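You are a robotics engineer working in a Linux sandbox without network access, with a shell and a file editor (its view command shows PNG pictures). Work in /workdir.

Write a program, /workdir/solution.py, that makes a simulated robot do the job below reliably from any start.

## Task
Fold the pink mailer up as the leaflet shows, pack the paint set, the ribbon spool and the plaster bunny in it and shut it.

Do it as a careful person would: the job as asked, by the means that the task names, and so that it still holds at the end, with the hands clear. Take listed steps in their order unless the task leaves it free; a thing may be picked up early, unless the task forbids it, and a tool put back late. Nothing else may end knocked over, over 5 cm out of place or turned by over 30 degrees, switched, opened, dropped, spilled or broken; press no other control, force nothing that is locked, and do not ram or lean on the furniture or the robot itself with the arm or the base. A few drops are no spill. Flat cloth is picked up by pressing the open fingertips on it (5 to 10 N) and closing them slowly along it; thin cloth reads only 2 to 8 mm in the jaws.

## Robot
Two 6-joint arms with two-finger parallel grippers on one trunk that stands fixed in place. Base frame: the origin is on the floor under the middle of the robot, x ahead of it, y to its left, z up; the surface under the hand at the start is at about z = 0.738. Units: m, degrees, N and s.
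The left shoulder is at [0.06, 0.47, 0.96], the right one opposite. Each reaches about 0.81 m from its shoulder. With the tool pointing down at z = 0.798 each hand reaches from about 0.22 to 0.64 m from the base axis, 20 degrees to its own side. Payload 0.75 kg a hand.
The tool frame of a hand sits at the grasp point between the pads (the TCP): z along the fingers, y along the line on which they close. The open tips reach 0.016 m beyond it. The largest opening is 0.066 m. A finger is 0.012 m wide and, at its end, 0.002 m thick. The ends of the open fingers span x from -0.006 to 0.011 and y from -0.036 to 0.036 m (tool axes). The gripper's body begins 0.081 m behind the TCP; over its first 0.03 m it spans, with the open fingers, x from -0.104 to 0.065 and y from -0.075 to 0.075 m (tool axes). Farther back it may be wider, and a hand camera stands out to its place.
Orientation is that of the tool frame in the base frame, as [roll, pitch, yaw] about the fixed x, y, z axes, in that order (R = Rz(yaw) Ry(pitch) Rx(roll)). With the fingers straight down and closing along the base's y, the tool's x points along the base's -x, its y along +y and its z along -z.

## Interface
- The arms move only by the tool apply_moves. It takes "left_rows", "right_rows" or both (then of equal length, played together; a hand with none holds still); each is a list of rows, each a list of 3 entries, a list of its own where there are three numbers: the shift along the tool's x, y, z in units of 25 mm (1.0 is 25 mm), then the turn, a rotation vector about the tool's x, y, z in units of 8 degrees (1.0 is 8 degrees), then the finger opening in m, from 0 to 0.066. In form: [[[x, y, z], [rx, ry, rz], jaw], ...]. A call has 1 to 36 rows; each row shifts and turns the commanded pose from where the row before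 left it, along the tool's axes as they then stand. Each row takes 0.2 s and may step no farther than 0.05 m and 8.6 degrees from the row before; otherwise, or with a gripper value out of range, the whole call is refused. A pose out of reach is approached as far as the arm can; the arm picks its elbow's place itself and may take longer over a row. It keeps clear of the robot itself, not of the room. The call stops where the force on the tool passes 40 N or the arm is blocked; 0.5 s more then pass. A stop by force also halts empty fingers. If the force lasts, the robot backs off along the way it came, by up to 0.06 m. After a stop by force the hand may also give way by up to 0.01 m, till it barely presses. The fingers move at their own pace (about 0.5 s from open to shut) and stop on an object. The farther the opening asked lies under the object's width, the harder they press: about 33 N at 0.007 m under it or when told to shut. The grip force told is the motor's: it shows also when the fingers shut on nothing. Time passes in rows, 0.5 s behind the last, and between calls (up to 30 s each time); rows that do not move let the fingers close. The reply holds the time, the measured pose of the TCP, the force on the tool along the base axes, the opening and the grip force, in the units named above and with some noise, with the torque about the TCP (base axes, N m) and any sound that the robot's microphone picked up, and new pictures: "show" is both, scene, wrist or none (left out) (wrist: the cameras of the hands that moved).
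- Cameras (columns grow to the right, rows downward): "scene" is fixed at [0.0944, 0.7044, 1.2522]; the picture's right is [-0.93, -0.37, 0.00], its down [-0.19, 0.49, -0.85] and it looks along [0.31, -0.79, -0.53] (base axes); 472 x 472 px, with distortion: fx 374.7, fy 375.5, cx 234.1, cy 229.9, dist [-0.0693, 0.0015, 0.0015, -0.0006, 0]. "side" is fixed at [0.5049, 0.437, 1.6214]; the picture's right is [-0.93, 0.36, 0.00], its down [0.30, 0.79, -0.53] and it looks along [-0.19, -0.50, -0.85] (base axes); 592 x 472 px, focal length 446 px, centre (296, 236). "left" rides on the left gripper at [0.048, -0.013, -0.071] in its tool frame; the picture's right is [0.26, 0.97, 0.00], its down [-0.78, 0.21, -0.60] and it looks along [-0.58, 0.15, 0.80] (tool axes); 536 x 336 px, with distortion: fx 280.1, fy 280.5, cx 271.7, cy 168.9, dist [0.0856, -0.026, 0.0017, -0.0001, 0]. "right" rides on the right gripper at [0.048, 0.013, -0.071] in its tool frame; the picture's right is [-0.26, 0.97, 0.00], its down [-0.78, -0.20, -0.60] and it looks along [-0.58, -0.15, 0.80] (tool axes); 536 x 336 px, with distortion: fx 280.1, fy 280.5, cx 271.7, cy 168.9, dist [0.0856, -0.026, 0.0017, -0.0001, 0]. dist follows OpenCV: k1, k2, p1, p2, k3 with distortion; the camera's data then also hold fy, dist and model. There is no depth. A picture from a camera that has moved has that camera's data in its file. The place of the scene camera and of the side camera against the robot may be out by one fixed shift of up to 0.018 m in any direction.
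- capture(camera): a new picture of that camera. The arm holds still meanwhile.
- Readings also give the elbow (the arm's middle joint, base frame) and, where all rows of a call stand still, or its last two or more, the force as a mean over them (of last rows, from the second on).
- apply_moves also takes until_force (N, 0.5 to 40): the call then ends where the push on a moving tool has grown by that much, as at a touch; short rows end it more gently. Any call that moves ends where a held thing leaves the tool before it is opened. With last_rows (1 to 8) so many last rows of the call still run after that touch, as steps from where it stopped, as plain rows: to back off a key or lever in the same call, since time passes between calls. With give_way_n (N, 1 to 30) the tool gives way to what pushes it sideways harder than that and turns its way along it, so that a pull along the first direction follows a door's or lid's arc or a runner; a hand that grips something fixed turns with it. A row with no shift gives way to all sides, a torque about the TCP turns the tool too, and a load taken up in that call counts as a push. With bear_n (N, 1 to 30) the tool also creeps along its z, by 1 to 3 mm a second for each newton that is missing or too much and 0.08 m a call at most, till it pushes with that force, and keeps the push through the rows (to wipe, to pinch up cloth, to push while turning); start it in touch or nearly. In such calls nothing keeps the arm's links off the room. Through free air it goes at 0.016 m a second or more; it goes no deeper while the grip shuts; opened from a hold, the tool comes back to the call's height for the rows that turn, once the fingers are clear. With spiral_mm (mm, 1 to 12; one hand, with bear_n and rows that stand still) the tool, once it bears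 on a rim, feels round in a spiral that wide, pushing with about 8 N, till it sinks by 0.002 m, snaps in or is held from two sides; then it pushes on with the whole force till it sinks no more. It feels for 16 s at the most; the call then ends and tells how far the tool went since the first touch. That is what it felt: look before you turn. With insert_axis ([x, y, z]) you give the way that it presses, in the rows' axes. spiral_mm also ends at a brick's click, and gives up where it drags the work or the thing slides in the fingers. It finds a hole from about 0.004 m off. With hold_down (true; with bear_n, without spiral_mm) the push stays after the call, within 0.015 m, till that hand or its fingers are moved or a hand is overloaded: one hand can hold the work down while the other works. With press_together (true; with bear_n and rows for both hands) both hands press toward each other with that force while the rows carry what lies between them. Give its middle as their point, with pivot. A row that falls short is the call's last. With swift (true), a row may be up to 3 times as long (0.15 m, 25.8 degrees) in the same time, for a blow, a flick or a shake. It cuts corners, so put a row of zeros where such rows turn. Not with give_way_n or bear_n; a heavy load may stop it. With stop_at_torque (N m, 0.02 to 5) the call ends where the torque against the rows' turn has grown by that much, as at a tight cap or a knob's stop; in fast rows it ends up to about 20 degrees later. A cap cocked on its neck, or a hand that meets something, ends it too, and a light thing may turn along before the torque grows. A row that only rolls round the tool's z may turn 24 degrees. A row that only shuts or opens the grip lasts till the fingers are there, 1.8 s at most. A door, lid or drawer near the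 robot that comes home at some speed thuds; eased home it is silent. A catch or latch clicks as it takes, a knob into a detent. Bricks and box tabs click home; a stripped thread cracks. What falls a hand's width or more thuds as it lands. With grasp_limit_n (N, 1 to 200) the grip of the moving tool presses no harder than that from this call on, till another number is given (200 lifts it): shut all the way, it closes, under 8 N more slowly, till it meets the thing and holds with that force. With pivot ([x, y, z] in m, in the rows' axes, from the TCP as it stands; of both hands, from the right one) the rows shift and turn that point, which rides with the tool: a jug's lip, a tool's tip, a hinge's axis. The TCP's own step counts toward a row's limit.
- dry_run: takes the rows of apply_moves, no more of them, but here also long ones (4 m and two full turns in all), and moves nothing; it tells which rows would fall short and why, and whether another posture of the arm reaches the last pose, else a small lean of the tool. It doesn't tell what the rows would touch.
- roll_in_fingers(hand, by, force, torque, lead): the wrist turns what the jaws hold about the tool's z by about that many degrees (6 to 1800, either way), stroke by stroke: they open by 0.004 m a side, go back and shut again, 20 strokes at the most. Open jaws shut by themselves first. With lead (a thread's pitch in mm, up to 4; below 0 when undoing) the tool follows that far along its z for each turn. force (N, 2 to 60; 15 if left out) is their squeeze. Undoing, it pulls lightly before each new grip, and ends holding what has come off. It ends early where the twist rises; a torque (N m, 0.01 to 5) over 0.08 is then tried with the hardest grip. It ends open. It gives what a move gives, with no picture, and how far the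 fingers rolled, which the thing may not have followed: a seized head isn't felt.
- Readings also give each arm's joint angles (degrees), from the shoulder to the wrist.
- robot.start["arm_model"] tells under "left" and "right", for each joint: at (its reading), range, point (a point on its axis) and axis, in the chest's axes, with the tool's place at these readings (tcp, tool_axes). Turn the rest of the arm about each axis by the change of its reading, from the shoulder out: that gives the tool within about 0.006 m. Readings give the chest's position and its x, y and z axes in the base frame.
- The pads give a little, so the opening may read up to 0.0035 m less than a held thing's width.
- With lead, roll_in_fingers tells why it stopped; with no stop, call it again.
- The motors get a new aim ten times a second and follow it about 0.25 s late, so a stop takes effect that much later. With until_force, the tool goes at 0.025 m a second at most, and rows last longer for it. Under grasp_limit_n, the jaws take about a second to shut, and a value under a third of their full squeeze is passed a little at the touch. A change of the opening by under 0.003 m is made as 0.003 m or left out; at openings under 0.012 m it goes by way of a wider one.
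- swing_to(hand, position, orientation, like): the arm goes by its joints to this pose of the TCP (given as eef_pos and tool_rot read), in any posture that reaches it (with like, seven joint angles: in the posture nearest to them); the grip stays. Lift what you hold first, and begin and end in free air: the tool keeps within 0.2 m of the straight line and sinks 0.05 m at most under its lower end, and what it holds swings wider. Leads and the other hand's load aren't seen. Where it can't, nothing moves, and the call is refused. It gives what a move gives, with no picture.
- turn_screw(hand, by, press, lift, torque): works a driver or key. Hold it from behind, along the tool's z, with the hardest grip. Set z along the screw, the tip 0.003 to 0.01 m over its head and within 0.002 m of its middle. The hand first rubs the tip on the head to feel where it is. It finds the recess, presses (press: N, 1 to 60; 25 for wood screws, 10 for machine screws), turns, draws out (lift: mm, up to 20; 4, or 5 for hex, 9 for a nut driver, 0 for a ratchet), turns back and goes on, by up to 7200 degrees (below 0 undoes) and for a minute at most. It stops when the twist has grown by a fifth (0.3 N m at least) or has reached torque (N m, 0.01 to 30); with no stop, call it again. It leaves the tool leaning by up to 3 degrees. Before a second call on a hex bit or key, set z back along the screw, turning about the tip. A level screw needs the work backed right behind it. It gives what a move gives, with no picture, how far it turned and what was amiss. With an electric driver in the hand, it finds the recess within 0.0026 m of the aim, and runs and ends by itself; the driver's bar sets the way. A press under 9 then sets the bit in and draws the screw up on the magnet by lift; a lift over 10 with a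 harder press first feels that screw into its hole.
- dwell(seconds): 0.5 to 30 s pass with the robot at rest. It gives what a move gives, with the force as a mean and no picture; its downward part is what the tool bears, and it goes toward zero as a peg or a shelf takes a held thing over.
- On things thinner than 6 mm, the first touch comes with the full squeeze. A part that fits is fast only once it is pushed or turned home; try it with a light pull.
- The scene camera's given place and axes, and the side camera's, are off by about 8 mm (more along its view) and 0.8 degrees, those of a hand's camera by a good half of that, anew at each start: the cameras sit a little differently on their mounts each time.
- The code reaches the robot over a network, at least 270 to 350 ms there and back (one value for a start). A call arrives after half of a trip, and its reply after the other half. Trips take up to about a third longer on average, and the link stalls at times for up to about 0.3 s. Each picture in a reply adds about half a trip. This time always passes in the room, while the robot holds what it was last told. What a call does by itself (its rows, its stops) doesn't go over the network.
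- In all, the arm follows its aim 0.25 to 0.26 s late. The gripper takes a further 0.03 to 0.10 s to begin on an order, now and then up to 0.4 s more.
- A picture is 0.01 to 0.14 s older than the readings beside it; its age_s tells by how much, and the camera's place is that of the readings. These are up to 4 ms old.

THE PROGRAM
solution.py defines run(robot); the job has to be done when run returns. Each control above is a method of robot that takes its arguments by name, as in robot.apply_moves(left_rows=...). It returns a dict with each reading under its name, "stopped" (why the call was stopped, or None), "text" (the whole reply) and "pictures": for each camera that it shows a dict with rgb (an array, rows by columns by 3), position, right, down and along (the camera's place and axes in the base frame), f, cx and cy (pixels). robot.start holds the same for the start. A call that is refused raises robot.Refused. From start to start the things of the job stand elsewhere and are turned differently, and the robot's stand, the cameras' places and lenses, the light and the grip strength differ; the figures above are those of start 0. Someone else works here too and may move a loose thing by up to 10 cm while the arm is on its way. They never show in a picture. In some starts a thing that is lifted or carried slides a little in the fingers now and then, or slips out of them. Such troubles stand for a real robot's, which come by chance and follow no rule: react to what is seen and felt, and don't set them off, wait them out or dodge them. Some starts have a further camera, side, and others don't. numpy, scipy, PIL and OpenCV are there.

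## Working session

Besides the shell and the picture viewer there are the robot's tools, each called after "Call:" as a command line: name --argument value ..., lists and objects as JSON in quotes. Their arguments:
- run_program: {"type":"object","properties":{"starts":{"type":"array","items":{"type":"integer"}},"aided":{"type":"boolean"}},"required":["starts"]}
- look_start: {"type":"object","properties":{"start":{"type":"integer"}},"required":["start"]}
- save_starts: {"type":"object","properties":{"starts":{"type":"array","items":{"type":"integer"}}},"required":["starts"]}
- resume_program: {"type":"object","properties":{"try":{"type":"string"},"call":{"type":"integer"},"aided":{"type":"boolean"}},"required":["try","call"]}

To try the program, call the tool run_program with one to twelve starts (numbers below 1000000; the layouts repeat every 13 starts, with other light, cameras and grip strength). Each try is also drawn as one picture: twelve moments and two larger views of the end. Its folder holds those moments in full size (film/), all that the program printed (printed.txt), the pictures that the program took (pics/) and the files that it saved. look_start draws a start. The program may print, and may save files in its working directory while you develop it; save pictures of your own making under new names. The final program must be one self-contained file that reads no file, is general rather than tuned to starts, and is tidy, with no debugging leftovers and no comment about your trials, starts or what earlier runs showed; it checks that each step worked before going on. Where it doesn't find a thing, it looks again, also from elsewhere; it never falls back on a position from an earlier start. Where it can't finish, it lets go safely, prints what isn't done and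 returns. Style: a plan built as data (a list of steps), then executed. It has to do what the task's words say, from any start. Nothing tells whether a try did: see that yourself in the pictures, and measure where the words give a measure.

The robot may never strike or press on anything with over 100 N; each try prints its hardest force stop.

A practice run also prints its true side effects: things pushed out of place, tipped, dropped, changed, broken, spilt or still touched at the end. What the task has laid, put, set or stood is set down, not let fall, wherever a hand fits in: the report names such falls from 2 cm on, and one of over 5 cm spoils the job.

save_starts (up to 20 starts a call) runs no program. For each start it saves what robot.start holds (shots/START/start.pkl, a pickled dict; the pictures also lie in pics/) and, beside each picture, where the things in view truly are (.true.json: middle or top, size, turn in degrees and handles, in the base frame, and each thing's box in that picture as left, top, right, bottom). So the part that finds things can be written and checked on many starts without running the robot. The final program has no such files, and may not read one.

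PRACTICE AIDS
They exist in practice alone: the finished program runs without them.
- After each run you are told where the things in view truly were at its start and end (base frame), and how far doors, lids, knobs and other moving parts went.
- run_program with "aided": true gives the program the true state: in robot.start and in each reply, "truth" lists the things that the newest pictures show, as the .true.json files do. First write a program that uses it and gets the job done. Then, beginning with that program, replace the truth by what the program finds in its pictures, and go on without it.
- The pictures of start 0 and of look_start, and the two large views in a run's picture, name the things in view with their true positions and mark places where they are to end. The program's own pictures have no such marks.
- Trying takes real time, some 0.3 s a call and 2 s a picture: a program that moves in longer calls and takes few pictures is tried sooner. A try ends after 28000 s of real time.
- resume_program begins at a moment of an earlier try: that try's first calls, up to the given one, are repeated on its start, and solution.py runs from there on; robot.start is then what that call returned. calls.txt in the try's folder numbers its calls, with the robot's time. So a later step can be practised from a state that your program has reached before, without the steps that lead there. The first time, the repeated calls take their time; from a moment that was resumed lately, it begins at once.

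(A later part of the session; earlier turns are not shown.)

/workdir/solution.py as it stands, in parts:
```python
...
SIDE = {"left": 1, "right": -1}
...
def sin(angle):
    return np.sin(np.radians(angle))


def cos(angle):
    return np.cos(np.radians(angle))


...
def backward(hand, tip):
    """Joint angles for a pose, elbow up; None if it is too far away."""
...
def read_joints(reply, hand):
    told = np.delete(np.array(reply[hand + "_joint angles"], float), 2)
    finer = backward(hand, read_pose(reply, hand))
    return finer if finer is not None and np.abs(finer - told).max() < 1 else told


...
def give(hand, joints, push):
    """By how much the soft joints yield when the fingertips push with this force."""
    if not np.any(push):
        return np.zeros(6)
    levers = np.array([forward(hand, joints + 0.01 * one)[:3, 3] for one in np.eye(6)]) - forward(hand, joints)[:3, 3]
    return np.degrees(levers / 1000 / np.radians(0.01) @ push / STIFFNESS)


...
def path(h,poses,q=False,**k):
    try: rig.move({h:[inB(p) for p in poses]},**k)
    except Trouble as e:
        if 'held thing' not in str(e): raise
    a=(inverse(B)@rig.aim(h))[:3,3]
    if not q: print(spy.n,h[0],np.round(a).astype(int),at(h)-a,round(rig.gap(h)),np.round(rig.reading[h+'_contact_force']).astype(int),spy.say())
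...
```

```bash
cd /workdir && cat > tmp/t.py <<'E'
import sys,pickle,glob; sys.path.insert(0,'/workdir')
from solution import *
np.set_printoptions(precision=2)
for run,h,ns in (('015','left',(44,46,47,50,52,53)),('016','right',(40,41,42,43)),('017','right',(52,)),('011','left',(47,48,50,82)),('010','left',(49,))):
  for l in pickle.load(open(f'runs/{run}_start9/log.pkl','rb')):
    if l['n'] in ns:
        aim,s,c=l['arms'][h]; q=read_joints(l['rep'],h); d=np.array([cos(q[0]),-SIDE[h]*sin(q[0]),0])
        print(run,l['n'],s.round().astype(int),backward(h,c)-q,'lat',give(h,q,np.cross(Z,d))[[0,3]],'rad',give(h,q,d)[[1,2,4]],'dn',give(h,q,-Z)[[1,2,4]],-np.array([np.cross(Z,d),d,-Z])@l['rep'][h+'_contact_force'])
E
python3 tmp/t.py
```

```text
015 44 [-1  1 -1 -1 -1 -1] [-0.17  0.08 -0.3   0.17 -0.48  0.22] lat [-0.59 -0.89] rad [-0.05 -0.11 -0.33] dn [ 0.1   0.05 -0.01] [-0.63  4.32  9.8 ]
015 46 [-1 -1  1 -1 -1 -1] [-1.42 -1.37  0.57 -0.61 -0.42 -0.2 ] lat [-0.58 -0.88] rad [-0.05 -0.11 -0.33] dn [ 0.09  0.05 -0.01] [ 4.38 -7.52  0.  ]
015 47 [-1 -1  1 -1 -1 -1] [-1.41 -1.38  0.57 -0.71 -0.38 -0.13] lat [-0.58 -0.87] rad [-0.05 -0.11 -0.33] dn [ 0.09  0.05 -0.01] [ 5.8 -7.3 -0.6]
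015 50 [-1  1 -1 -1 -1 -1] [-0.35  0.38  0.06  0.02 -0.73 -0.31] lat [-0.6 -0.9] rad [-0.05 -0.11 -0.33] dn [ 0.1   0.05 -0.01] [ 1.    8.85 15.5 ]
015 52 [-1 -1  1 -1 -1 -1] [-2.31 -0.99  0.84 -0.67 -0.37 -0.42] lat [-0.59 -0.88] rad [-0.05 -0.11 -0.33] dn [ 0.1   0.05 -0.01] [ 6.57 -6.88  3.4 ]
015 53 [-1 -1  1 -1 -1 -1] [-2.21 -1.    0.81 -0.64 -0.32 -0.35] lat [-0.59 -0.88] rad [-0.05 -0.11 -0.33] dn [ 0.1   0.05 -0.01] [ 6.37 -7.76  2.8 ]
016 40 [-1  1  0  1 -1 -1] [-0.18  1.07  0.79 -0.86  0.96 -0.26] lat [0.66 0.5 ] rad [-0.05 -0.11 -0.31] dn [0.11 0.07 0.09] [-1.67 -3.26 14.7 ]
016 41 [ 1  1 -1 -1  1  1] [ 2.56  1.38 -0.36  0.5   0.29 -0.06] lat [0.69 0.58] rad [-0.05 -0.1  -0.31] dn [0.11 0.07 0.09] [ 6.39 11.68 20.3 ]
016 42 [ 1  1 -1 -1  1  1] [ 2.55  1.61 -0.63  0.46  0.58 -0.21] lat [0.73 0.66] rad [-0.05 -0.1  -0.31] dn [0.12 0.08 0.09] [ 6.5  12.24 21.8 ]
016 43 [ 1  1 -1 -1  1  1] [ 2.61  1.5  -0.02  0.44 -0.15 -0.26] lat [0.77 0.77] rad [-0.05 -0.09 -0.32] dn [0.13 0.08 0.09] [ 5.33 12.9  21.9 ]
017 52 [ 1  1 -1  1 -1 -1] [ 0.04  2.43  2.03  0.12  1.91 -0.1 ] lat [0.78 0.57] rad [-0.05 -0.1  -0.3 ] dn [0.13 0.08 0.14] [ 0.08 -2.95 22.8 ]
011 47 [-1 -1  1  1 -1 -1] [ 0.85 -1.91 -0.44  0.78 -0.68  0.07] lat [-0.65 -0.82] rad [-0.05 -0.1  -0.33] dn [0.11 0.06 0.03] [-2.62 -6.33 -3.3 ]
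011 48 [ 1 -1 -1 -1  1  1] [ 1.41 -2.17 -1.08  0.38 -0.33  0.33] lat [-0.65 -0.85] rad [-0.04 -0.1  -0.33] dn [0.11 0.06 0.03] [-3.23  2.3  -6.5 ]
011 50 [ 1 -1 -1 -1  1  1] [ 1.26 -1.63 -1.3   0.28 -0.1   0.45] lat [-0.66 -0.92] rad [-0.04 -0.1  -0.33] dn [0.11 0.07 0.03] [-2.56  4.6  -2.9 ]
011 82 [ 1 -1 -1 -1  1  1] [ 1.14 -1.59 -0.98  0.38 -0.47  0.41] lat [-0.51 -0.74] rad [-0.04 -0.11 -0.33] dn [0.08 0.06 0.03] [-3.92  4.81 -3.8 ]
010 49 [-1  1 -1  1 -1 -1] [ 0.19  0.44 -0.53  0.38 -1.27 -0.19] lat [-0.65 -0.84] rad [-0.05 -0.1  -0.33] dn [0.11 0.06 0.03] [-0.63 13.23 15.3 ]
```

```bash
cd /workdir && ls && ls src dev runs && cat mk out && wc -l src/* dev/*
```

```text
dev
mk
out
pics
runs
shots
solution.py
src
start0
tmp
dev:
blank0.py
devkit.py
exp.py
exp1.py
exphead.py
fake.py
kin0.py
lib0.py
vis0.py

runs:
002_start0
003_start4
003_start7
003_start9
004_start9
005_start9
006_start9
007_start9
008_start9
009_start9
010_start9
011_start9
012_start9
013_start9
014_start9
015_start9
016_start9
017_start9

src:
10_geometry.py
20_pictures.py
30_mailer.py
40_calibration.py
45_clearance.py
50_motion.py
#!/bin/bash
cd /workdir; cat src/[1-5]* dev/devkit.py dev/exphead.py dev/exp.py > solution.py; python3 dev/fake.py
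#!/bin/bash
d=$(ls -dt /workdir/runs/*/ | head -1); echo $d; grep -v '^$' $d/printed.txt | cut -c1-${1:-240}
  149 src/10_geometry.py
   87 src/20_pictures.py
   56 src/30_mailer.py
  180 src/40_calibration.py
   41 src/45_clearance.py
  194 src/50_motion.py
   52 dev/blank0.py
   38 dev/devkit.py
   18 dev/exp.py
   42 dev/exp1.py
   72 dev/exphead.py
   37 dev/fake.py
   31 dev/kin0.py
   36 dev/lib0.py
   20 dev/vis0.py
 1053 total
```

```bash
cd /workdir && cat src/10_geometry.py src/30_mailer.py src/45_clearance.py
```

```text
"""Folds a roll-end mailer, packs three things in it and shuts it.

Lengths are in millimetres and angles in degrees; poses are 4 x 4 matrices. The pose of a
hand is that of its fingertips. The mailer's frame lies on the table under the middle of its
floor: u points from the front wall to the lid, v to the left, w up.
"""
from dataclasses import dataclass, field, replace
from functools import lru_cache
from itertools import product

import cv2
import numpy as np
from scipy import ndimage, optimize
from scipy.spatial import ConvexHull, cKDTree
from scipy.spatial.transform import Rotation

HANDS = ("left", "right")
SIDE = {"left": 1, "right": -1}
OTHER = {"left": "right", "right": "left"}
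X, Y, Z = np.eye(3)


class Trouble(Exception):
    """A step did not have the result that it should have."""


# ---------------------------------------------------------------- geometry

def unit(v):
    v = np.asarray(v, float)
    return v / (np.linalg.norm(v, axis=-1, keepdims=True) + 1e-12)


def turn(vector):
    """Rotation matrix of a rotation vector."""
    return cv2.Rodrigues(np.radians(np.asarray(vector, float)))[0]


def turn_vector(matrix):
    return Rotation.from_matrix(matrix).as_rotvec(degrees=True)


def pose(place=(0, 0, 0), axes=None):
    result = np.eye(4)
    result[:3, 3] = place
    if axes is not None:
        result[:3, :3] = axes
    return result


def inverse(frame):
    return pose(-frame[:3, :3].T @ frame[:3, 3], frame[:3, :3].T)


def carry(frame, points):
    return np.asarray(points, float) @ frame[:3, :3].T + frame[:3, 3]


def turn_about(point, vector):
    axes = turn(vector)
    return pose(point - axes @ np.asarray(point, float), axes)


def level_pose(x, y, z, yaw):
    return pose((x, y, z), turn(yaw * Z))


def yaw_of(frame):
    return np.degrees(np.arctan2(frame[1, 0], frame[0, 0]))


def shifted(frame, by):
    return pose(by) @ frame


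def distance(a, b):
    """Shift and turn between two poses."""
    cosine = (np.trace(a[:3, :3].T @ b[:3, :3]) - 1) / 2
    return np.linalg.norm(a[:3, 3] - b[:3, 3]), np.degrees(np.arccos(np.clip(cosine, -1, 1)))


def between(a, b, count):
    """So many evenly spaced poses after a, the last of them b."""
    spin = turn_vector(a[:3, :3].T @ b[:3, :3])
    return [pose(a[:3, 3] + t * (b[:3, 3] - a[:3, 3]), a[:3, :3] @ turn(t * spin))
            for t in np.arange(1, count + 1) / count]


def sin(angle):
    return np.sin(np.radians(angle))


def cos(angle):
    return np.cos(np.radians(angle))


# ---------------------------------------------------------------- the arms' kinematics

SHOULDER = {hand: np.array([60.0, 470.0 * side, 960.0]) for hand, side in SIDE.items()}
UPPER_ARM, FOREARM, ELBOW_CRANK = 305.9, 300.0, 11.25
TIP_FROM_TCP = pose((2.8, 0, 16))
TIP_FROM_WRIST = np.array([2.8, 0, 215.7])
JOINT_RANGE = np.array([[-172, 172], [-100, 69], [16, 175], [-172, 172], [10, 124], [-173, 173]])


def forward(hand, joints):
    sense = -SIDE[hand]
    axes = turn(sense * joints[0] * Z)
    elbow = SHOULDER[hand] + axes @ turn((joints[1] + ELBOW_CRANK) * Y) @ Z * UPPER_ARM
    axes = axes @ turn((joints[1] + joints[2] - 90) * Y)
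    wrist = elbow + axes[:, 0] * FOREARM
    axes = (axes @ turn(sense * joints[3] * X) @ turn(joints[4] * Y)
            @ turn(sense * joints[5] * X) @ turn(90 * Y))
    return pose(wrist + axes @ TIP_FROM_WRIST, axes)


def backward(hand, tip):
    """Joint angles for a pose, elbow up; None if it is too far away."""
    sense = -SIDE[hand]
    span = carry(tip, -TIP_FROM_WRIST) - SHOULDER[hand]
    reach = np.linalg.norm(span)
    if not 100 < reach < UPPER_ARM + FOREARM:
        return None
    bearing = np.degrees(np.arctan2(span[1], span[0]))
    at_shoulder, at_wrist, from_vertical = np.degrees(np.arccos([
        (UPPER_ARM ** 2 + reach ** 2 - FOREARM ** 2) / (2 * UPPER_ARM * reach),
        (FOREARM ** 2 + reach ** 2 - UPPER_ARM ** 2) / (2 * FOREARM * reach), span[2] / reach]))
    lift, bend = from_vertical - at_shoulder - ELBOW_CRANK, at_shoulder + at_wrist + ELBOW_CRANK
    rest = (turn(bearing * Z) @ turn((lift + bend - 90) * Y)).T @ tip[:3, :3] @ turn(-90 * Y)
    roll, pitch, spin = np.degrees([np.arctan2(rest[1, 0], -rest[2, 0]),
                                    np.arccos(np.clip(rest[0, 0], -1, 1)),
                                    np.arctan2(rest[0, 1], rest[0, 2])])
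    return np.array([sense * bearing, lift, bend, sense * roll, pitch, sense * spin])


def within_range(joints):
    return joints is not None and bool(np.all((joints > JOINT_RANGE[:, 0]) & (joints < JOINT_RANGE[:, 1])))


def read_pose(reply, hand):
    axes = Rotation.from_euler("xyz", reply[hand + "_tool_rot"], degrees=True).as_matrix()
    return pose(1000 * np.array(reply[hand + "_eef_pos"]), axes) @ TIP_FROM_TCP


def read_joints(reply, hand):
    told = np.delete(np.array(reply[hand + "_joint angles"], float), 2)
    finer = backward(hand, read_pose(reply, hand))
    return finer if finer is not None and np.abs(finer - told).max() < 1 else told


# ---------------------------------------------------------------- the mailer

CARD = 3.0


@dataclass
class Panel:
    """A panel's outline in the flat blank and the crease that joins it to its parent."""
    parent: str
    crease: tuple
    axis: tuple
    corners: np.ndarray


def make_panels():
    def panel(parent, crease, axis, corners, flip=(1, 1)):
        flat = np.array(corners, float) * flip
        if flip[0] * flip[1] < 0:
            flat = flat[::-1]
        return Panel(parent, np.array([*crease, CARD / 2]), axis, np.c_[flat, np.full(len(flat), CARD / 2)])

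    ear = [(62, 90), (125.5, 90), (124, 120), (110, 145), (66, 145), (62, 141)]
    wing = [(130.7, 81.5), (234.8, 81.5), (214, 142.3), (178.5, 142.3), (165, 134.2), (150.2, 122),
            (140.2, 110), (133.7, 97)]
    panels = {
        "floor": panel(None, (0, 0), Z, [(-59, -93.3), (59, -93.3), (59, 93.3), (-59, 93.3)]),
        "front wall": panel("floor", (-59, 0), Y, [(-127.5, -90), (-59, -90), (-59, 90), (-127.5, 90)]),
        "back wall": panel("floor", (59, 0), -Y, [(59, -90), (128, -90), (128, 90), (59, 90)]),
        "lid": panel("back wall", (128, 0), -Y, [(128, -81.5), (242.4, -81.5), (242.4, 81.5), (128, 81.5)]),
        "tuck flap": panel("lid", (242.4, 0), -Y, [(242.4, -78.2), (288, -77.5), (299, -71.7), (304.5, -60),
                                                  (304.5, 60), (299, 71.7), (288, 77.5), (242.4, 78.2)])}
    for hand, side in SIDE.items():
        axis, flip = side * X, (1, side)
        panels[hand + " front ear"] = panel("front wall", (0, side * 90), axis, ear, (-1, side))
        panels[hand + " back ear"] = panel("back wall", (0, side * 90), axis, ear, flip)
        panels[hand + " lid wing"] = panel("lid", (0, side * 81.5), axis, wing, flip)
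        panels[hand + " outer wall"] = panel("floor", (0, side * 93.3), axis,
                                             [(-60.3, 93.3), (60.3, 93.3), (60.3, 162.3), (-60.3, 162.3)], flip)
        panels[hand + " wall top"] = panel(hand + " outer wall", (0, side * 162.3), axis,
                                           [(-55.5, 162.3), (55.5, 162.3), (55.3, 169), (-55.3, 169)], flip)
        panels[hand + " inner wall"] = panel(hand + " wall top", (0, side * 169), axis,
                                             [(-55.3, 169), (55.3, 169), (53, 237.2), (-53, 237.2)], flip)
    return panels


PANELS = make_panels()


def panel_frames(folds):
    """For each panel, what takes it from the flat blank to its place at these fold angles."""
    frames = {}
    for name, panel in PANELS.items():
        frames[name] = frames.get(panel.parent, np.eye(4)) @ turn_about(panel.crease, folds.get(name, 0) * panel.axis)
    return frames


# ---------------------------------------------------------------- keeping the hands clear

PLATFORM_FRONT, PLATFORM_TOP = 170.0, 833.0
FINGER_SECTIONS = ((0, (-5, 5), 1.5), (-30, (-15, 11.5), 13.6), (-55, (-24, 22), 23), (-70, (-30, 30), 24),
                   (-97, (-30, 30), 25))
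BODY_BLOCKS = (((-30, 30), (-75, 75), (-127, -97)), ((-110, -30), (-22, 22), (-162, -115)),
               ((30, 65), (-28, 28), (-127, -88)), ((-36, 36), (-32, 32), (-240, -127)))


class Solid:
    """A union of convex parts, with points all over its surface."""

    def __init__(self, parts):
        self.hulls = [ConvexHull(part) for part in parts]
        shares = np.array([(i, j, 12 - i - j) for i in range(13) for j in range(13 - i)]) / 12
        points = np.vstack([shares @ hull.points[face] for hull in self.hulls for face in hull.simplices])
        corners = np.vstack(parts)
        self.points = np.vstack([corners, points[np.unique(np.round(points / 12), axis=0, return_index=True)[1]]])

    def away(self, points):
        """How far points lie outside, or a little less."""
        return np.min([(points @ hull.equations[:, :3].T + hull.equations[:, 3]).max(-1) for hull in self.hulls], 0)


@lru_cache(None)
def hand_solid(gap):
    fingers = [[(x, side * (gap / 2 + y), z) for z, xs, thick in FINGER_SECTIONS for x in xs for y in (0, thick)]
               for side in (1, -1)]
    return Solid(fingers + [list(product(*block)) for block in BODY_BLOCKS])


def hands_apart(tips, gaps):
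    solids = {hand: hand_solid(round(gaps[hand])) for hand in HANDS}
    return min(solids[hand].away(carry(inverse(tips[hand]) @ tips[other], solids[other].points)).min()
               for hand, other in OTHER.items())


def off_platform(tip, gap):
    points = carry(tip, hand_solid(round(gap)).points)
    return np.maximum(points[:, 0] - PLATFORM_FRONT, points[:, 2] - PLATFORM_TOP).min()
```

```bash
cd /workdir && cat src/50_motion.py dev/devkit.py dev/fake.py
```

```text
# ---------------------------------------------------------------- moving the arms

OPEN = 66.0
ROW_TIME, MOST_ROWS = 0.2, 36
STIFFNESS = np.array([43, 265, 227, 10.4, 37, 10.4])


def hand_pose(place, heading=0.0, lean=0.0, twist=0.0):
    """Fingers that lean from straight down so as to point toward the heading.

    The twist is the bearing of the hand's camera from the fingers before they lean.
    """
    down = turn(twist * Z) @ np.diag([1.0, -1, -1])
    return pose(place, turn(lean * np.array([sin(heading), -cos(heading), 0])) @ down)


def mirrored(hand, frame):
    """A pose of the left hand as it is, or its mirror image for the right hand."""
    flip = np.diag([1, SIDE[hand], 1, 1])
    return flip @ frame @ flip


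def give(hand, joints, push):
    """By how much the soft joints yield when the fingertips push with this force."""
    if not np.any(push):
        return np.zeros(6)
    levers = np.array([forward(hand, joints + 0.01 * one)[:3, 3] for one in np.eye(6)]) - forward(hand, joints)[:3, 3]
    return np.degrees(levers / 1000 / np.radians(0.01) @ push / STIFFNESS)


class Arm:
    """One arm's commands. Each joint is led by as much as its friction holds it back."""

    def __init__(self, hand, reading):
        self.hand = hand
        self.command = read_pose(reading, hand)
        self.aim = read_joints(reading, hand)
        self.jaw = OPEN
        self.exact = False
        self.sense = np.zeros(6)
        self.push = np.zeros(3)
        self.lead = np.array([[-0.3, -1.8, -1.0, -0.3, -0.15, -0.35], [0.3, -0.5, 0.1, 0.35, 0.3, 0.5]])

    def led(self):
        rising = (1 + self.sense) / 2
        lead = (1 - rising) * self.lead[0] + rising * self.lead[1]
        return forward(self.hand, self.aim + lead + give(self.hand, self.aim, self.push))

    def commands_to(self, joints, push):
        self.sense = np.clip(self.sense + (joints - self.aim) / 0.04, -1, 1)
        self.aim, self.push = joints, push
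        return self.led()

    def row(self, command):
        step = TIP_FROM_TCP @ inverse(self.command) @ command @ inverse(TIP_FROM_TCP)
        self.command = command
        return [(step[:3, 3] / 25).tolist(), (turn_vector(step[:3, :3]) / 8).tolist(), self.jaw / 1000]

    def learn(self, joints):
        """Adjusts the leads by how far the joints came to rest from their aim, in free air."""
        short = np.clip(self.aim - joints, -0.6, 0.6)
        self.lead[0] += 0.7 * short * (self.sense == -1)
        self.lead[1] += 0.7 * short * (self.sense == 1)


class Rig:
    """The robot, moved by true poses of its fingertips."""

    def __init__(self, robot):
        self.robot, self.reading = robot, robot.start
        self.calibration = Calibration()
        self.arms = {hand: Arm(hand, robot.start) for hand in HANDS}
        self.fixed_cameras = [name for name in ("scene", "side") if name in robot.start["pictures"]]
        self.heard = ""

    def tip(self, hand):
        return self.calibration.true_pose(hand, read_joints(self.reading, hand))

    def aim(self, hand):
        return self.calibration.true_pose(hand, self.arms[hand].aim)

    def gap(self, hand):
        return 1000 * self.reading[hand + "_finger_gap"]

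    def reaches(self, hand, tip):
        return within_range(self.calibration.joints_for(hand, tip))

    def look(self, name):
        picture = Picture(name, self.robot.capture(camera=name)["pictures"][name], self.reading)
        picture.camera = self.calibration.camera(picture)
        return picture

    def anchor(self, hand):
        """Makes the robot's own command known exactly; the hand must be in free air."""
        arm = self.arms[hand]
        tcp = arm.command @ inverse(TIP_FROM_TCP)
        self.reading = self.robot.swing_to(
            hand=hand, position=(tcp[:3, 3] / 1000).tolist(), like=self.reading[hand + "_joint angles"],
            orientation=Rotation.from_matrix(tcp[:3, :3]).as_euler("xyz", degrees=True).tolist())
        arm.exact = True

    def send(self, commands, rest=0, **options):
        """Plays equally long lists of commands for one hand or both."""
        rows = {hand: [] for hand in commands}
        for stage in zip(*commands.values()):
            count = 1
            for hand, command in zip(commands, stage):
                shift, spin = distance(self.arms[hand].command, command)
                count = max(count, int(np.ceil(max(shift / 45, spin / 8.4))))
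            for hand, command in zip(commands, stage):
                arm = self.arms[hand]
                rows[hand] += [arm.row(part) for part in between(arm.command, command, count)]
        for hand in commands:
            rows[hand] += [self.arms[hand].row(self.arms[hand].command) for _ in range(rest)]
        total = len(next(iter(rows.values())))
        for part in np.array_split(np.arange(total), int(np.ceil(total / MOST_ROWS))):
            chunk = {hand + "_rows": rows[hand][part[0]:part[-1] + 1] for hand in rows}
            self.reading = self.robot.apply_moves(**chunk, **options)
            self.heard += self.reading["text"]
            if self.reading["stopped"] or "out of reach" in self.reading["text"]:
                for hand in commands:
                    arm = self.arms[hand]
                    arm.aim, arm.sense, arm.exact = read_joints(self.reading, hand), np.zeros(6), False
                    arm.command, arm.push = read_pose(self.reading, hand), np.zeros(3)
                raise Trouble(self.reading["stopped"] or "an arm fell short of its aim")

    def vet(self, ways, jaw):
        """Refuses ways that an arm cannot go, or on which a hand would meet the robot."""
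        tips = {hand: self.tip(hand) for hand in HANDS}
        gaps = {hand: jaw if hand in ways and jaw is not None else self.gap(hand) for hand in HANDS}
        room = []
        for stage in zip(*ways.values()):
            for hand, joints in zip(ways, stage):
                if not within_range(joints):
                    raise Trouble(f"the {hand} arm cannot follow its path")
                tips[hand] = self.calibration.true_pose(hand, joints)
            room.append(min(hands_apart(tips, gaps), *(off_platform(tips[hand], gaps[hand]) for hand in ways)))
        if min(room) < min(4, room[0] - 2):
            raise Trouble("a hand would come too near the robot")

    def travel(self, hand, goal, over, jaw=None):
        """Takes a hand up to that height, across and down to the goal."""
        start = self.aim(hand)
        ends = [shifted(end, max(0, over - end[2, 3]) * Z) for end in (start, goal)]
        first, last = (self.calibration.joints_for(hand, end) for end in ends)
        if first is None or last is None:
            raise Trouble(f"the {hand} arm cannot follow its path")
        across = []
        for share in np.linspace(0, 1, 2 + int(np.abs(last - first).max() / 15)):
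            across.append(self.calibration.true_pose(hand, first + share * (last - first)))
            across[-1][2, 3] = max(across[-1][2, 3], over)
        self.move({hand: across + [goal]}, speed=200, jaw=jaw)

    def move(self, paths, speed=120.0, jaw=None, rest=0, **options):
        """Takes the hands through their lists of poses, in step with each other.

        An entry may be a pair of a pose and the force with which the hand is to push there.
        """
        steps = {hand: [] for hand in paths}
        last = {hand: (self.aim(hand), self.arms[hand].push) for hand in paths}
        for stage in zip(*paths.values()):
            goals = {hand: goal if isinstance(goal, tuple) else (goal, np.zeros(3)) for hand, goal in zip(paths, stage)}
            count = 1
            for hand, (goal, push) in goals.items():
                shift, spin = distance(last[hand][0], goal)
                strain = np.abs(give(hand, self.arms[hand].aim, push - last[hand][1])).max()
                count = max(count, int(np.ceil(max(shift / (speed * ROW_TIME), spin / 7, strain))))
            for hand, (goal, push) in goals.items():
                steps[hand] += zip([self.calibration.joints_for(hand, tip) for tip in between(last[hand][0], goal, count)],
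                                   np.linspace(last[hand][1], push, count + 1)[1:])
            last = goals
        self.vet({hand: [joints for joints, _ in steps[hand]] for hand in paths}, jaw)
        for hand in paths:
            if jaw is not None:
                self.arms[hand].jaw = jaw
        self.send({hand: [self.arms[hand].commands_to(*step) for step in steps[hand]] for hand in paths}, rest, **options)

    def settle(self, hands, tolerance=1.5, tries=3):
        """Brings hands that are in free air onto their aims."""
        for attempt in range(tries + 1):
            commands = {}
            for hand in hands:
                arm, joints = self.arms[hand], read_joints(self.reading, hand)
                arm.learn(joints)
                if distance(self.tip(hand), self.aim(hand))[0] > tolerance and attempt < tries:
                    off = np.abs(arm.aim - joints) > 0.12
                    arm.sense[off] = np.sign(arm.aim - joints)[off]
                    commands[hand] = [arm.led()]
            if not commands:
                return
            self.send(commands, rest=1)
            hands = list(commands)


# ================= dev only
import pickle, os, traceback
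np.set_printoptions(precision=1,suppress=True,linewidth=220)
class Spy:
    """logs calls"""
    def __init__(s,robot,n=0):
        s.r=robot; s.start=robot.start; s.Refused=robot.Refused; s.n=n; s.log=[]; s.T={}; s.seen={}; s.note(robot.start); s.rig=None
    def note(s,rep):
        for t in rep.get('truth',[]): k=t['name'].replace('pink mailer ',''); s.T[k]=t; s.seen[k]=s.n
    def __getattr__(s,name):
        f=getattr(s.r,name)
        def call(**kw):
            rep=f(**kw); s.n+=1; s.note(rep)
            s.log.append(dict(n=s.n,call=name,rep={k:v for k,v in rep.items() if k!='pictures'},arms={h:(a.aim.copy(),a.sense.copy(),a.command.copy()) for h,a in s.rig.arms.items()}))
            for l in rep['text'].split('\n'):
                if not l.startswith(('t:','left_','right_','chest','taken','truth')) and 'joints allow' not in l: print('   !',s.n,l[:260])
            return rep
        return call
    def box(s):
        m=s.T['pink mailer']; return level_pose(*(1000*np.array(m['centre'])-[0,0,1.5]),m['yaw']+90)
    def folds(s,fresh=False): return {k:t['now'] for k,t in s.T.items() if 'now' in t and (not fresh or s.seen[k]==s.n)}
    def say(s):
        if 'pink mailer' not in s.T: return ''
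        m=s.T['pink mailer']
        return f"box {[round(1000*c) for c in m['centre']]} {m['yaw']+90:.0f} t{m['tilt']} "+' '.join(''.join(w[0] for w in k.split()).upper()+f'={a:.0f}' for k,a in sorted(s.folds(True).items()) if abs(a)>0.9)
def dump_state(rig,name,**extra):
    pickle.dump(dict(n=rig.robot.n,values=rig.calibration.values,arms={h:dict(a.__dict__) for h,a in rig.arms.items()},cams=rig.fixed_cameras,T=rig.robot.T,reading={k:v for k,v in rig.reading.items() if k!='pictures'},**extra),open(f'state_{name}.pkl','wb'))
    print('== state',name,'at call',rig.robot.n)
def make_rig(robot,state=None):
    if state: robot.start.update({k:v for k,v in state['reading'].items() if k not in robot.start})
    spy=Spy(robot,state['n'] if state else 0); rig=Rig(spy); spy.rig=rig
    if state:
        rig.calibration.values=state['values']; rig.fixed_cameras=state['cams']
        for h,a in rig.arms.items(): a.__dict__.update(state['arms'][h])
        for k,t in state['T'].items():
            if k not in spy.T and 'truth' in robot.start: spy.T[k]=t; spy.seen[k]=0
    return rig
"""dry run of solution.py against a kinematic stand-in: reach and clearance only"""
import sys,pickle,os,io,contextlib; sys.path.insert(0,'/workdir')
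import solution as S, numpy as np
from scipy.spatial.transform import Rotation
st=pickle.load(open('/workdir/runs/'+S.STATE,'rb'))
class Fake:
    class Refused(Exception): pass
    def __init__(s): s.start=dict(st['reading'],pictures={})
    def rep(s):
        r=dict(s.start,text='',stopped=None,truth=[])
        for h,a in S.rig.arms.items():
            T=S.forward(h,a.aim)@S.inverse(S.TIP_FROM_TCP)
            r[h+'_eef_pos']=T[:3,3]/1000; r[h+'_tool_rot']=Rotation.from_matrix(T[:3,:3]).as_euler('xyz',degrees=True); r[h+'_joint angles']=np.insert(a.aim,2,0); r[h+'_finger_gap']=a.jaw/1000
        return r
    def apply_moves(s,**k): return s.rep()
    dwell=swing_to=apply_moves
S.FAKE=True; S.Rig.look=lambda s,n:None; S.locate=lambda:None; S.save=lambda n:None
vet=S.Rig.vet
def v2(s,ways,jaw):
    try: vet(s,ways,jaw)
    except S.Trouble as e:
        import traceback; fr=[f for f in traceback.extract_stack() if f.filename.endswith('solution.py')]
        msg=''
        for h,w in ways.items():
            bad=[q for q in w if not S.within_range(q)]
            if bad: msg+=f' {h} {len(bad)}/{len(w)} {bad[len(bad)//2]}'
            else:
                tips={k:s.tip(k) for k in S.HANDS}; g={k:s.gap(k) for k in S.HANDS}
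                if jaw is not None: g[h]=jaw
                a=[S.hands_apart({**tips,h:s.calibration.true_pose(h,q)},g) for q in w]; p=[S.off_platform(s.calibration.true_pose(h,q),g[h]) for q in w]
                msg+=f' hands {min(a):.0f}@{np.argmin(a)}/{len(w)} platform {min(p):.0f}'
        print('VET',fr[1].line[:90],'|',fr[2].name,e,msg,file=sys.stderr)
        if any(q is None for w in ways.values() for q in w): raise
S.Rig.vet=v2
os.chdir('/workdir/tmp'); b=io.StringIO()
with contextlib.redirect_stdout(b): S.run(Fake())
t=b.getvalue().strip(); print('calls',S.spy.n-st['n'], t[-400:] if 'Error' in t[-300:] or 'Trouble' in t[-300:] else 'ok')
```

```bash
cd /workdir && cat dev/exphead.py dev/exp.py dev/exp1.py
```

```text
def run(robot):
    global rig,spy,B,OFF
    st=pickle.load(open('/workdir/runs/'+STATE,'rb')); rig=make_rig(robot,st); spy=rig.robot; B=st.get('B',rig.calibration.blank)
    OFF=st.get('OFF',B@inverse(spy.box()))
    try: body()
    except Exception: print(traceback.format_exc()[-500:])
    pickle.dump(spy.log,open('log.pkl','wb')); print('\n'*3000)
def save(name): dump_state(rig,name,B=B,OFF=OFF)
def locate():
    global B
    z=B[2,3]; B=OFF@spy.box(); B[2,3]=z
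def at(h): return (inverse(B)@rig.tip(h))[:3,3]
def inB(p): return (B@p[0],B[:3,:3]@p[1]) if isinstance(p,tuple) else B@p
def path(h,poses,q=False,**k):
    try: rig.move({h:[inB(p) for p in poses]},**k)
    except Trouble as e:
        if 'held thing' not in str(e): raise
    a=(inverse(B)@rig.aim(h))[:3,3]
    if not q: print(spy.n,h[0],np.round(a).astype(int),at(h)-a,round(rig.gap(h)),np.round(rig.reading[h+'_contact_force']).astype(int),spy.say())
def wait(s): rig.reading=spy.dwell(seconds=s); print('  wait',s,spy.say())
def low(h):
    T=inverse(B)@rig.tip(h); g=rig.gap(h)/2
    return carry(T,[(x,y,0) for x in(-5,5) for y in (-g-1.5,g+1.5)])[:,2].min()
def pad(p,heading,lean,twist,gap):
    T=hand_pose(p,heading,lean,twist); s=np.sign(T[:2,1]@[cos(heading),sin(heading)])
    return T@pose((0,s*gap/2,0))
def swung(name,a): P=PANELS[name]; return turn_about(P.crease,a*P.axis)
def hold(h,p,o,f=15,jaw=66):
    T=hand_pose((*p,0),*o); T=shifted(T,(0,0,3-carry(T,[(x,y,0) for x in(-5,5) for y in (-jaw/2-1.5,jaw/2+1.5)])[:,2].min()))
    trav(h,shifted(T,30*Z),jaw=jaw); path(h,[shifted(T,6*Z)],speed=60,q=1); rig.settle([h]); path(h,[T,(T,-f*Z)],speed=20); locate()
def both(h,poses,**k):
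    """the other hand bears against this one's push"""
    o=OTHER[h]; A=rig.aim(o); f=rig.arms[o].push[2]*Z; poses=[inB(p) for p in poses]
    q=k.pop('q',0)
    try: rig.move({h:poses,o:[(A,f-(0.6*p[1]*[1,1,0] if isinstance(p,tuple) else 0)) for p in poses]},**k)
    except Trouble as e:
        if 'held thing' not in str(e): raise
    a=(inverse(B)@rig.aim(h))[:3,3]
    if not q: print(spy.n,h[0],np.round(a).astype(int),at(h)-a,round(rig.gap(h)),force(h),spy.say())
def hook(h,name,edge,heading,twist,top,N=3,start=0,t=0):
    d=np.array([cos(heading),sin(heading),0]); e=np.array([*edge,0.0])
    locate()
    trav(h,pad(e-3.5*d+30*Z,heading,7,twist,66),jaw=66); path(h,[pad(e-3.5*d+7*Z,heading,7,twist,66)],speed=50,q=1); rig.settle([h])
    for i in range(5):
        z=low(h)
        if z<0.9: break
        rig.move({h:[shifted(rig.aim(h),(0,0,-max(0.7,0.8*(z-0.2))))]},speed=20)
    if z>2: raise Trouble('high')
    rig.move({h:[rig.aim(h)]},jaw=54,rest=1); z1=low(h)
    both(h,[(shifted(inverse(B)@rig.aim(h),-2.5*d-0.5*Z),N*d-1.0*Z)],q=1); z2=low(h)
    print('  hook',i,np.array([z,z1,z2]),at(h),force(h))
    both(h,[(pad(carry(swung(name,a),e+0.7*Z),heading,7,twist,54),swung(name,a)[:3,:3]@(N*d+min(a/30,1)*0.15*N*Z)) for a in np.linspace(1,top,8)],speed=40,rest=5*t)
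    p=carry(swung(name,top),e)
    both(h,[pad(p-12*d+10*Z,heading,7,twist,54)])
def drag(h,goal,f=15):
    global B
    G=level_pose(goal[0],goal[1],B[2,3],goal[2])
    for i in range(3):
        a=rig.tip(h); b=G@inverse(B)@a; d=b[:3,3]-a[:3,3]; d/=np.linalg.norm(d)+3
        rig.move({h:[(G@inverse(B)@(rig.aim(h) if i==0 else pose(a[:3,3],rig.aim(h)[:3,:3])),-f*Z+0.3*f*d)]},speed=50); rig.move({h:[(pose(rig.tip(h)[:3,3],rig.aim(h)[:3,:3]),-f*Z)]}); locate(); print('drag',at(h),spy.say())
        if FAKE: B=G
        if np.all(np.array(distance(B,G))<(6,2)): break
def force(h):
    """tip force from joint deflections (box frame)"""
    a=rig.arms[h]; q=read_joints(rig.reading,h); d=backward(h,a.command)-q
    r=(1+a.sense)/2; d=d-((1-r)*a.lead[0]+r*a.lead[1]); G=np.array([give(h,q,e) for e in B[:3,:3].T]).T
    w=1/np.array([.1,.25,.2,.15,.1,1]); return np.linalg.lstsq(G*w[:,None],d*w,rcond=None)[0]
OVER=40
def trav(h,T,over=None,jaw=None): rig.travel(h,B@T,B[2,3]+(over or OVER),jaw)
def home(h): rig.travel(h,mirrored(h,hand_pose((330,330,980),0,0,120)),900)
def release(h): T=inverse(B)@rig.tip(h); path(h,[T,shifted(T,15*Z)],q=1)
FAKE=False
STATE='004_start9/state_cal.pkl'
def body():
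    hold('right',(0,-50),(55,20,-125))
    drag('right',(305,120,26)); release('right')
    hold('right',(-35,-35),(45,25,-135),25)
    save('drag')
    hook('left','tuck flap',(304.5,-10),180,90,40,5,t=2)
    save('flap')
    P=lambda u,w,l=0,g=0: pad((u,25,w),180,l,90,g)
    path('left',[P(315,40,12,66)],jaw=66,q=1); path('left',[P(312,6,12,66)],speed=60,q=1); path('left',[P(298,7,12,66),P(280,12,12,66),P(255,20,8,66),P(250,20,0,66)],speed=60)
    path('left',[P(242.4,20)],jaw=0,speed=50,rest=2)
    for a in (10,30,50,70,90): both('left',[(P(59+181*cos(a),20+181*sin(a)),2*np.array([cos(a),0,sin(a)]))],speed=80)
    path('left',[P(59,200)],jaw=20,rest=1); path('left',[P(59,152)],speed=60); path('left',[P(59,152)],jaw=0,rest=2)
    save('lid')
    for a in (100,110,120,135,150): both('left',[(P(59+69*cos(a),86+69*sin(a)),2*np.array([-sin(a),0,cos(a)]))],speed=60)
    wait(5); rig.look('scene')
    for a in (120,95): both('left',[P(59+69*cos(a),86+69*sin(a))],speed=60)
    path('left',[P(59,155)],jaw=50,rest=1); path('left',[P(59,270)]); wait(5); save('back')
VIEWS=[((0,200,230),-90,0,90),((70,110,150),0,10,130),((0,130,130),-130,25,60),((10,60,130),-60,15,180),((100,160,140),-150,20,20),((-10,170,120),-10,25,150),((40,190,150),150,12,80)]
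def calibrate(rig):
    C=rig.calibration
    home={h:[mirrored(h,hand_pose((330,300,980),0,0,120))] for h in HANDS}
    rig.move(home,speed=200)
    for h in HANDS: rig.anchor(h)
    P=[rig.look(n) for n in rig.fixed_cameras]
    found=[search_blank(p,TABLE_ROUGHLY) for p in P]
    B=max(found,key=lambda f:f[0])[1]; C.values['blank']=np.r_[B[:3,3],yaw_of(B)]
    for p,f in zip(P,found): C.matches.append(match_blank(p,f[1],(7,5,3,2)))
    for h in HANDS:
        ps=[]
        for v in VIEWS:
            T=shifted(mirrored(h,hand_pose(*v)),(320,0,739))
            if not rig.reaches(h,T): print('skip',h,v); continue
            rig.move({h:[T]},speed=150,rest=1); e=(rig.tip(h)-rig.aim(h))[:3,3]; rig.settle([h],tries=0)
            p=rig.look(h); ps.append(p); M=match_blank(p,C.blank if len(ps)>1 else search_blank(p,TABLE_ROUGHLY)[1]); print(h,v,e,M and len(M.points))
            if M: C.matches.append(M); C.solve()
        C.fingers[h]=FingerMatch(ps); C.values[h]=C.fingers[h].six; C.solve()
        rig.move({h:home[h]},speed=200)
    print(C.errors(),C.values)
def run(robot):
    rig=make_rig(robot); spy=rig.robot
    try:
        calibrate(rig); dump_state(rig,'cal')
        print(os.getcwd(),os.path.exists('/workdir/NOTES.md'))
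        B=rig.calibration.blank
        def go(h,*a,settle=False,**k):
            T=B@hand_pose(*a); rig.move({h:[T]},**k); e0=(inverse(B)@rig.tip(h))[:3,3]; n=spy.n
            if settle: rig.settle([h])
            print(spy.n,h,a[0],e0,(inverse(B)@rig.tip(h))[:3,3] if spy.n>n else '',rig.reading[h+'_contact_force'],spy.say())
        o=(90,10,-90)
        go('right',(0,-50,40),*o,jaw=50,settle=True); go('right',(0,-50,10),*o,settle=True,speed=50); go('right',(0,-50,-7),*o,speed=30)
        o=(-110,25,180)
        go('left',(0,252,40),*o,jaw=0,settle=True); go('left',(0,252,8),*o,settle=True,speed=50); go('left',(0,252,-2),*o,speed=30)
        for v in (244,239,236,233): go('left',(0,v,-1),*o,speed=30)
        for v,w in ((232,3),(231,8),(228,14),(222,20),(205,20),(180,15),(150,15)): go('left',(0,v,w),*o,speed=30)
        rig.look('scene')
        for a in (30,45,60,30,10): go('left',(0,93+60*cos(a),60*sin(a)),*o,speed=50)
        go('left',(0,260,10),*o,speed=50); spy.dwell(seconds=20); print(spy.say())
    except Exception: traceback.print_exc(file=__import__('sys').stdout)
    pickle.dump(spy.log,open('log.pkl','wb')); print('\n'*3000)
```

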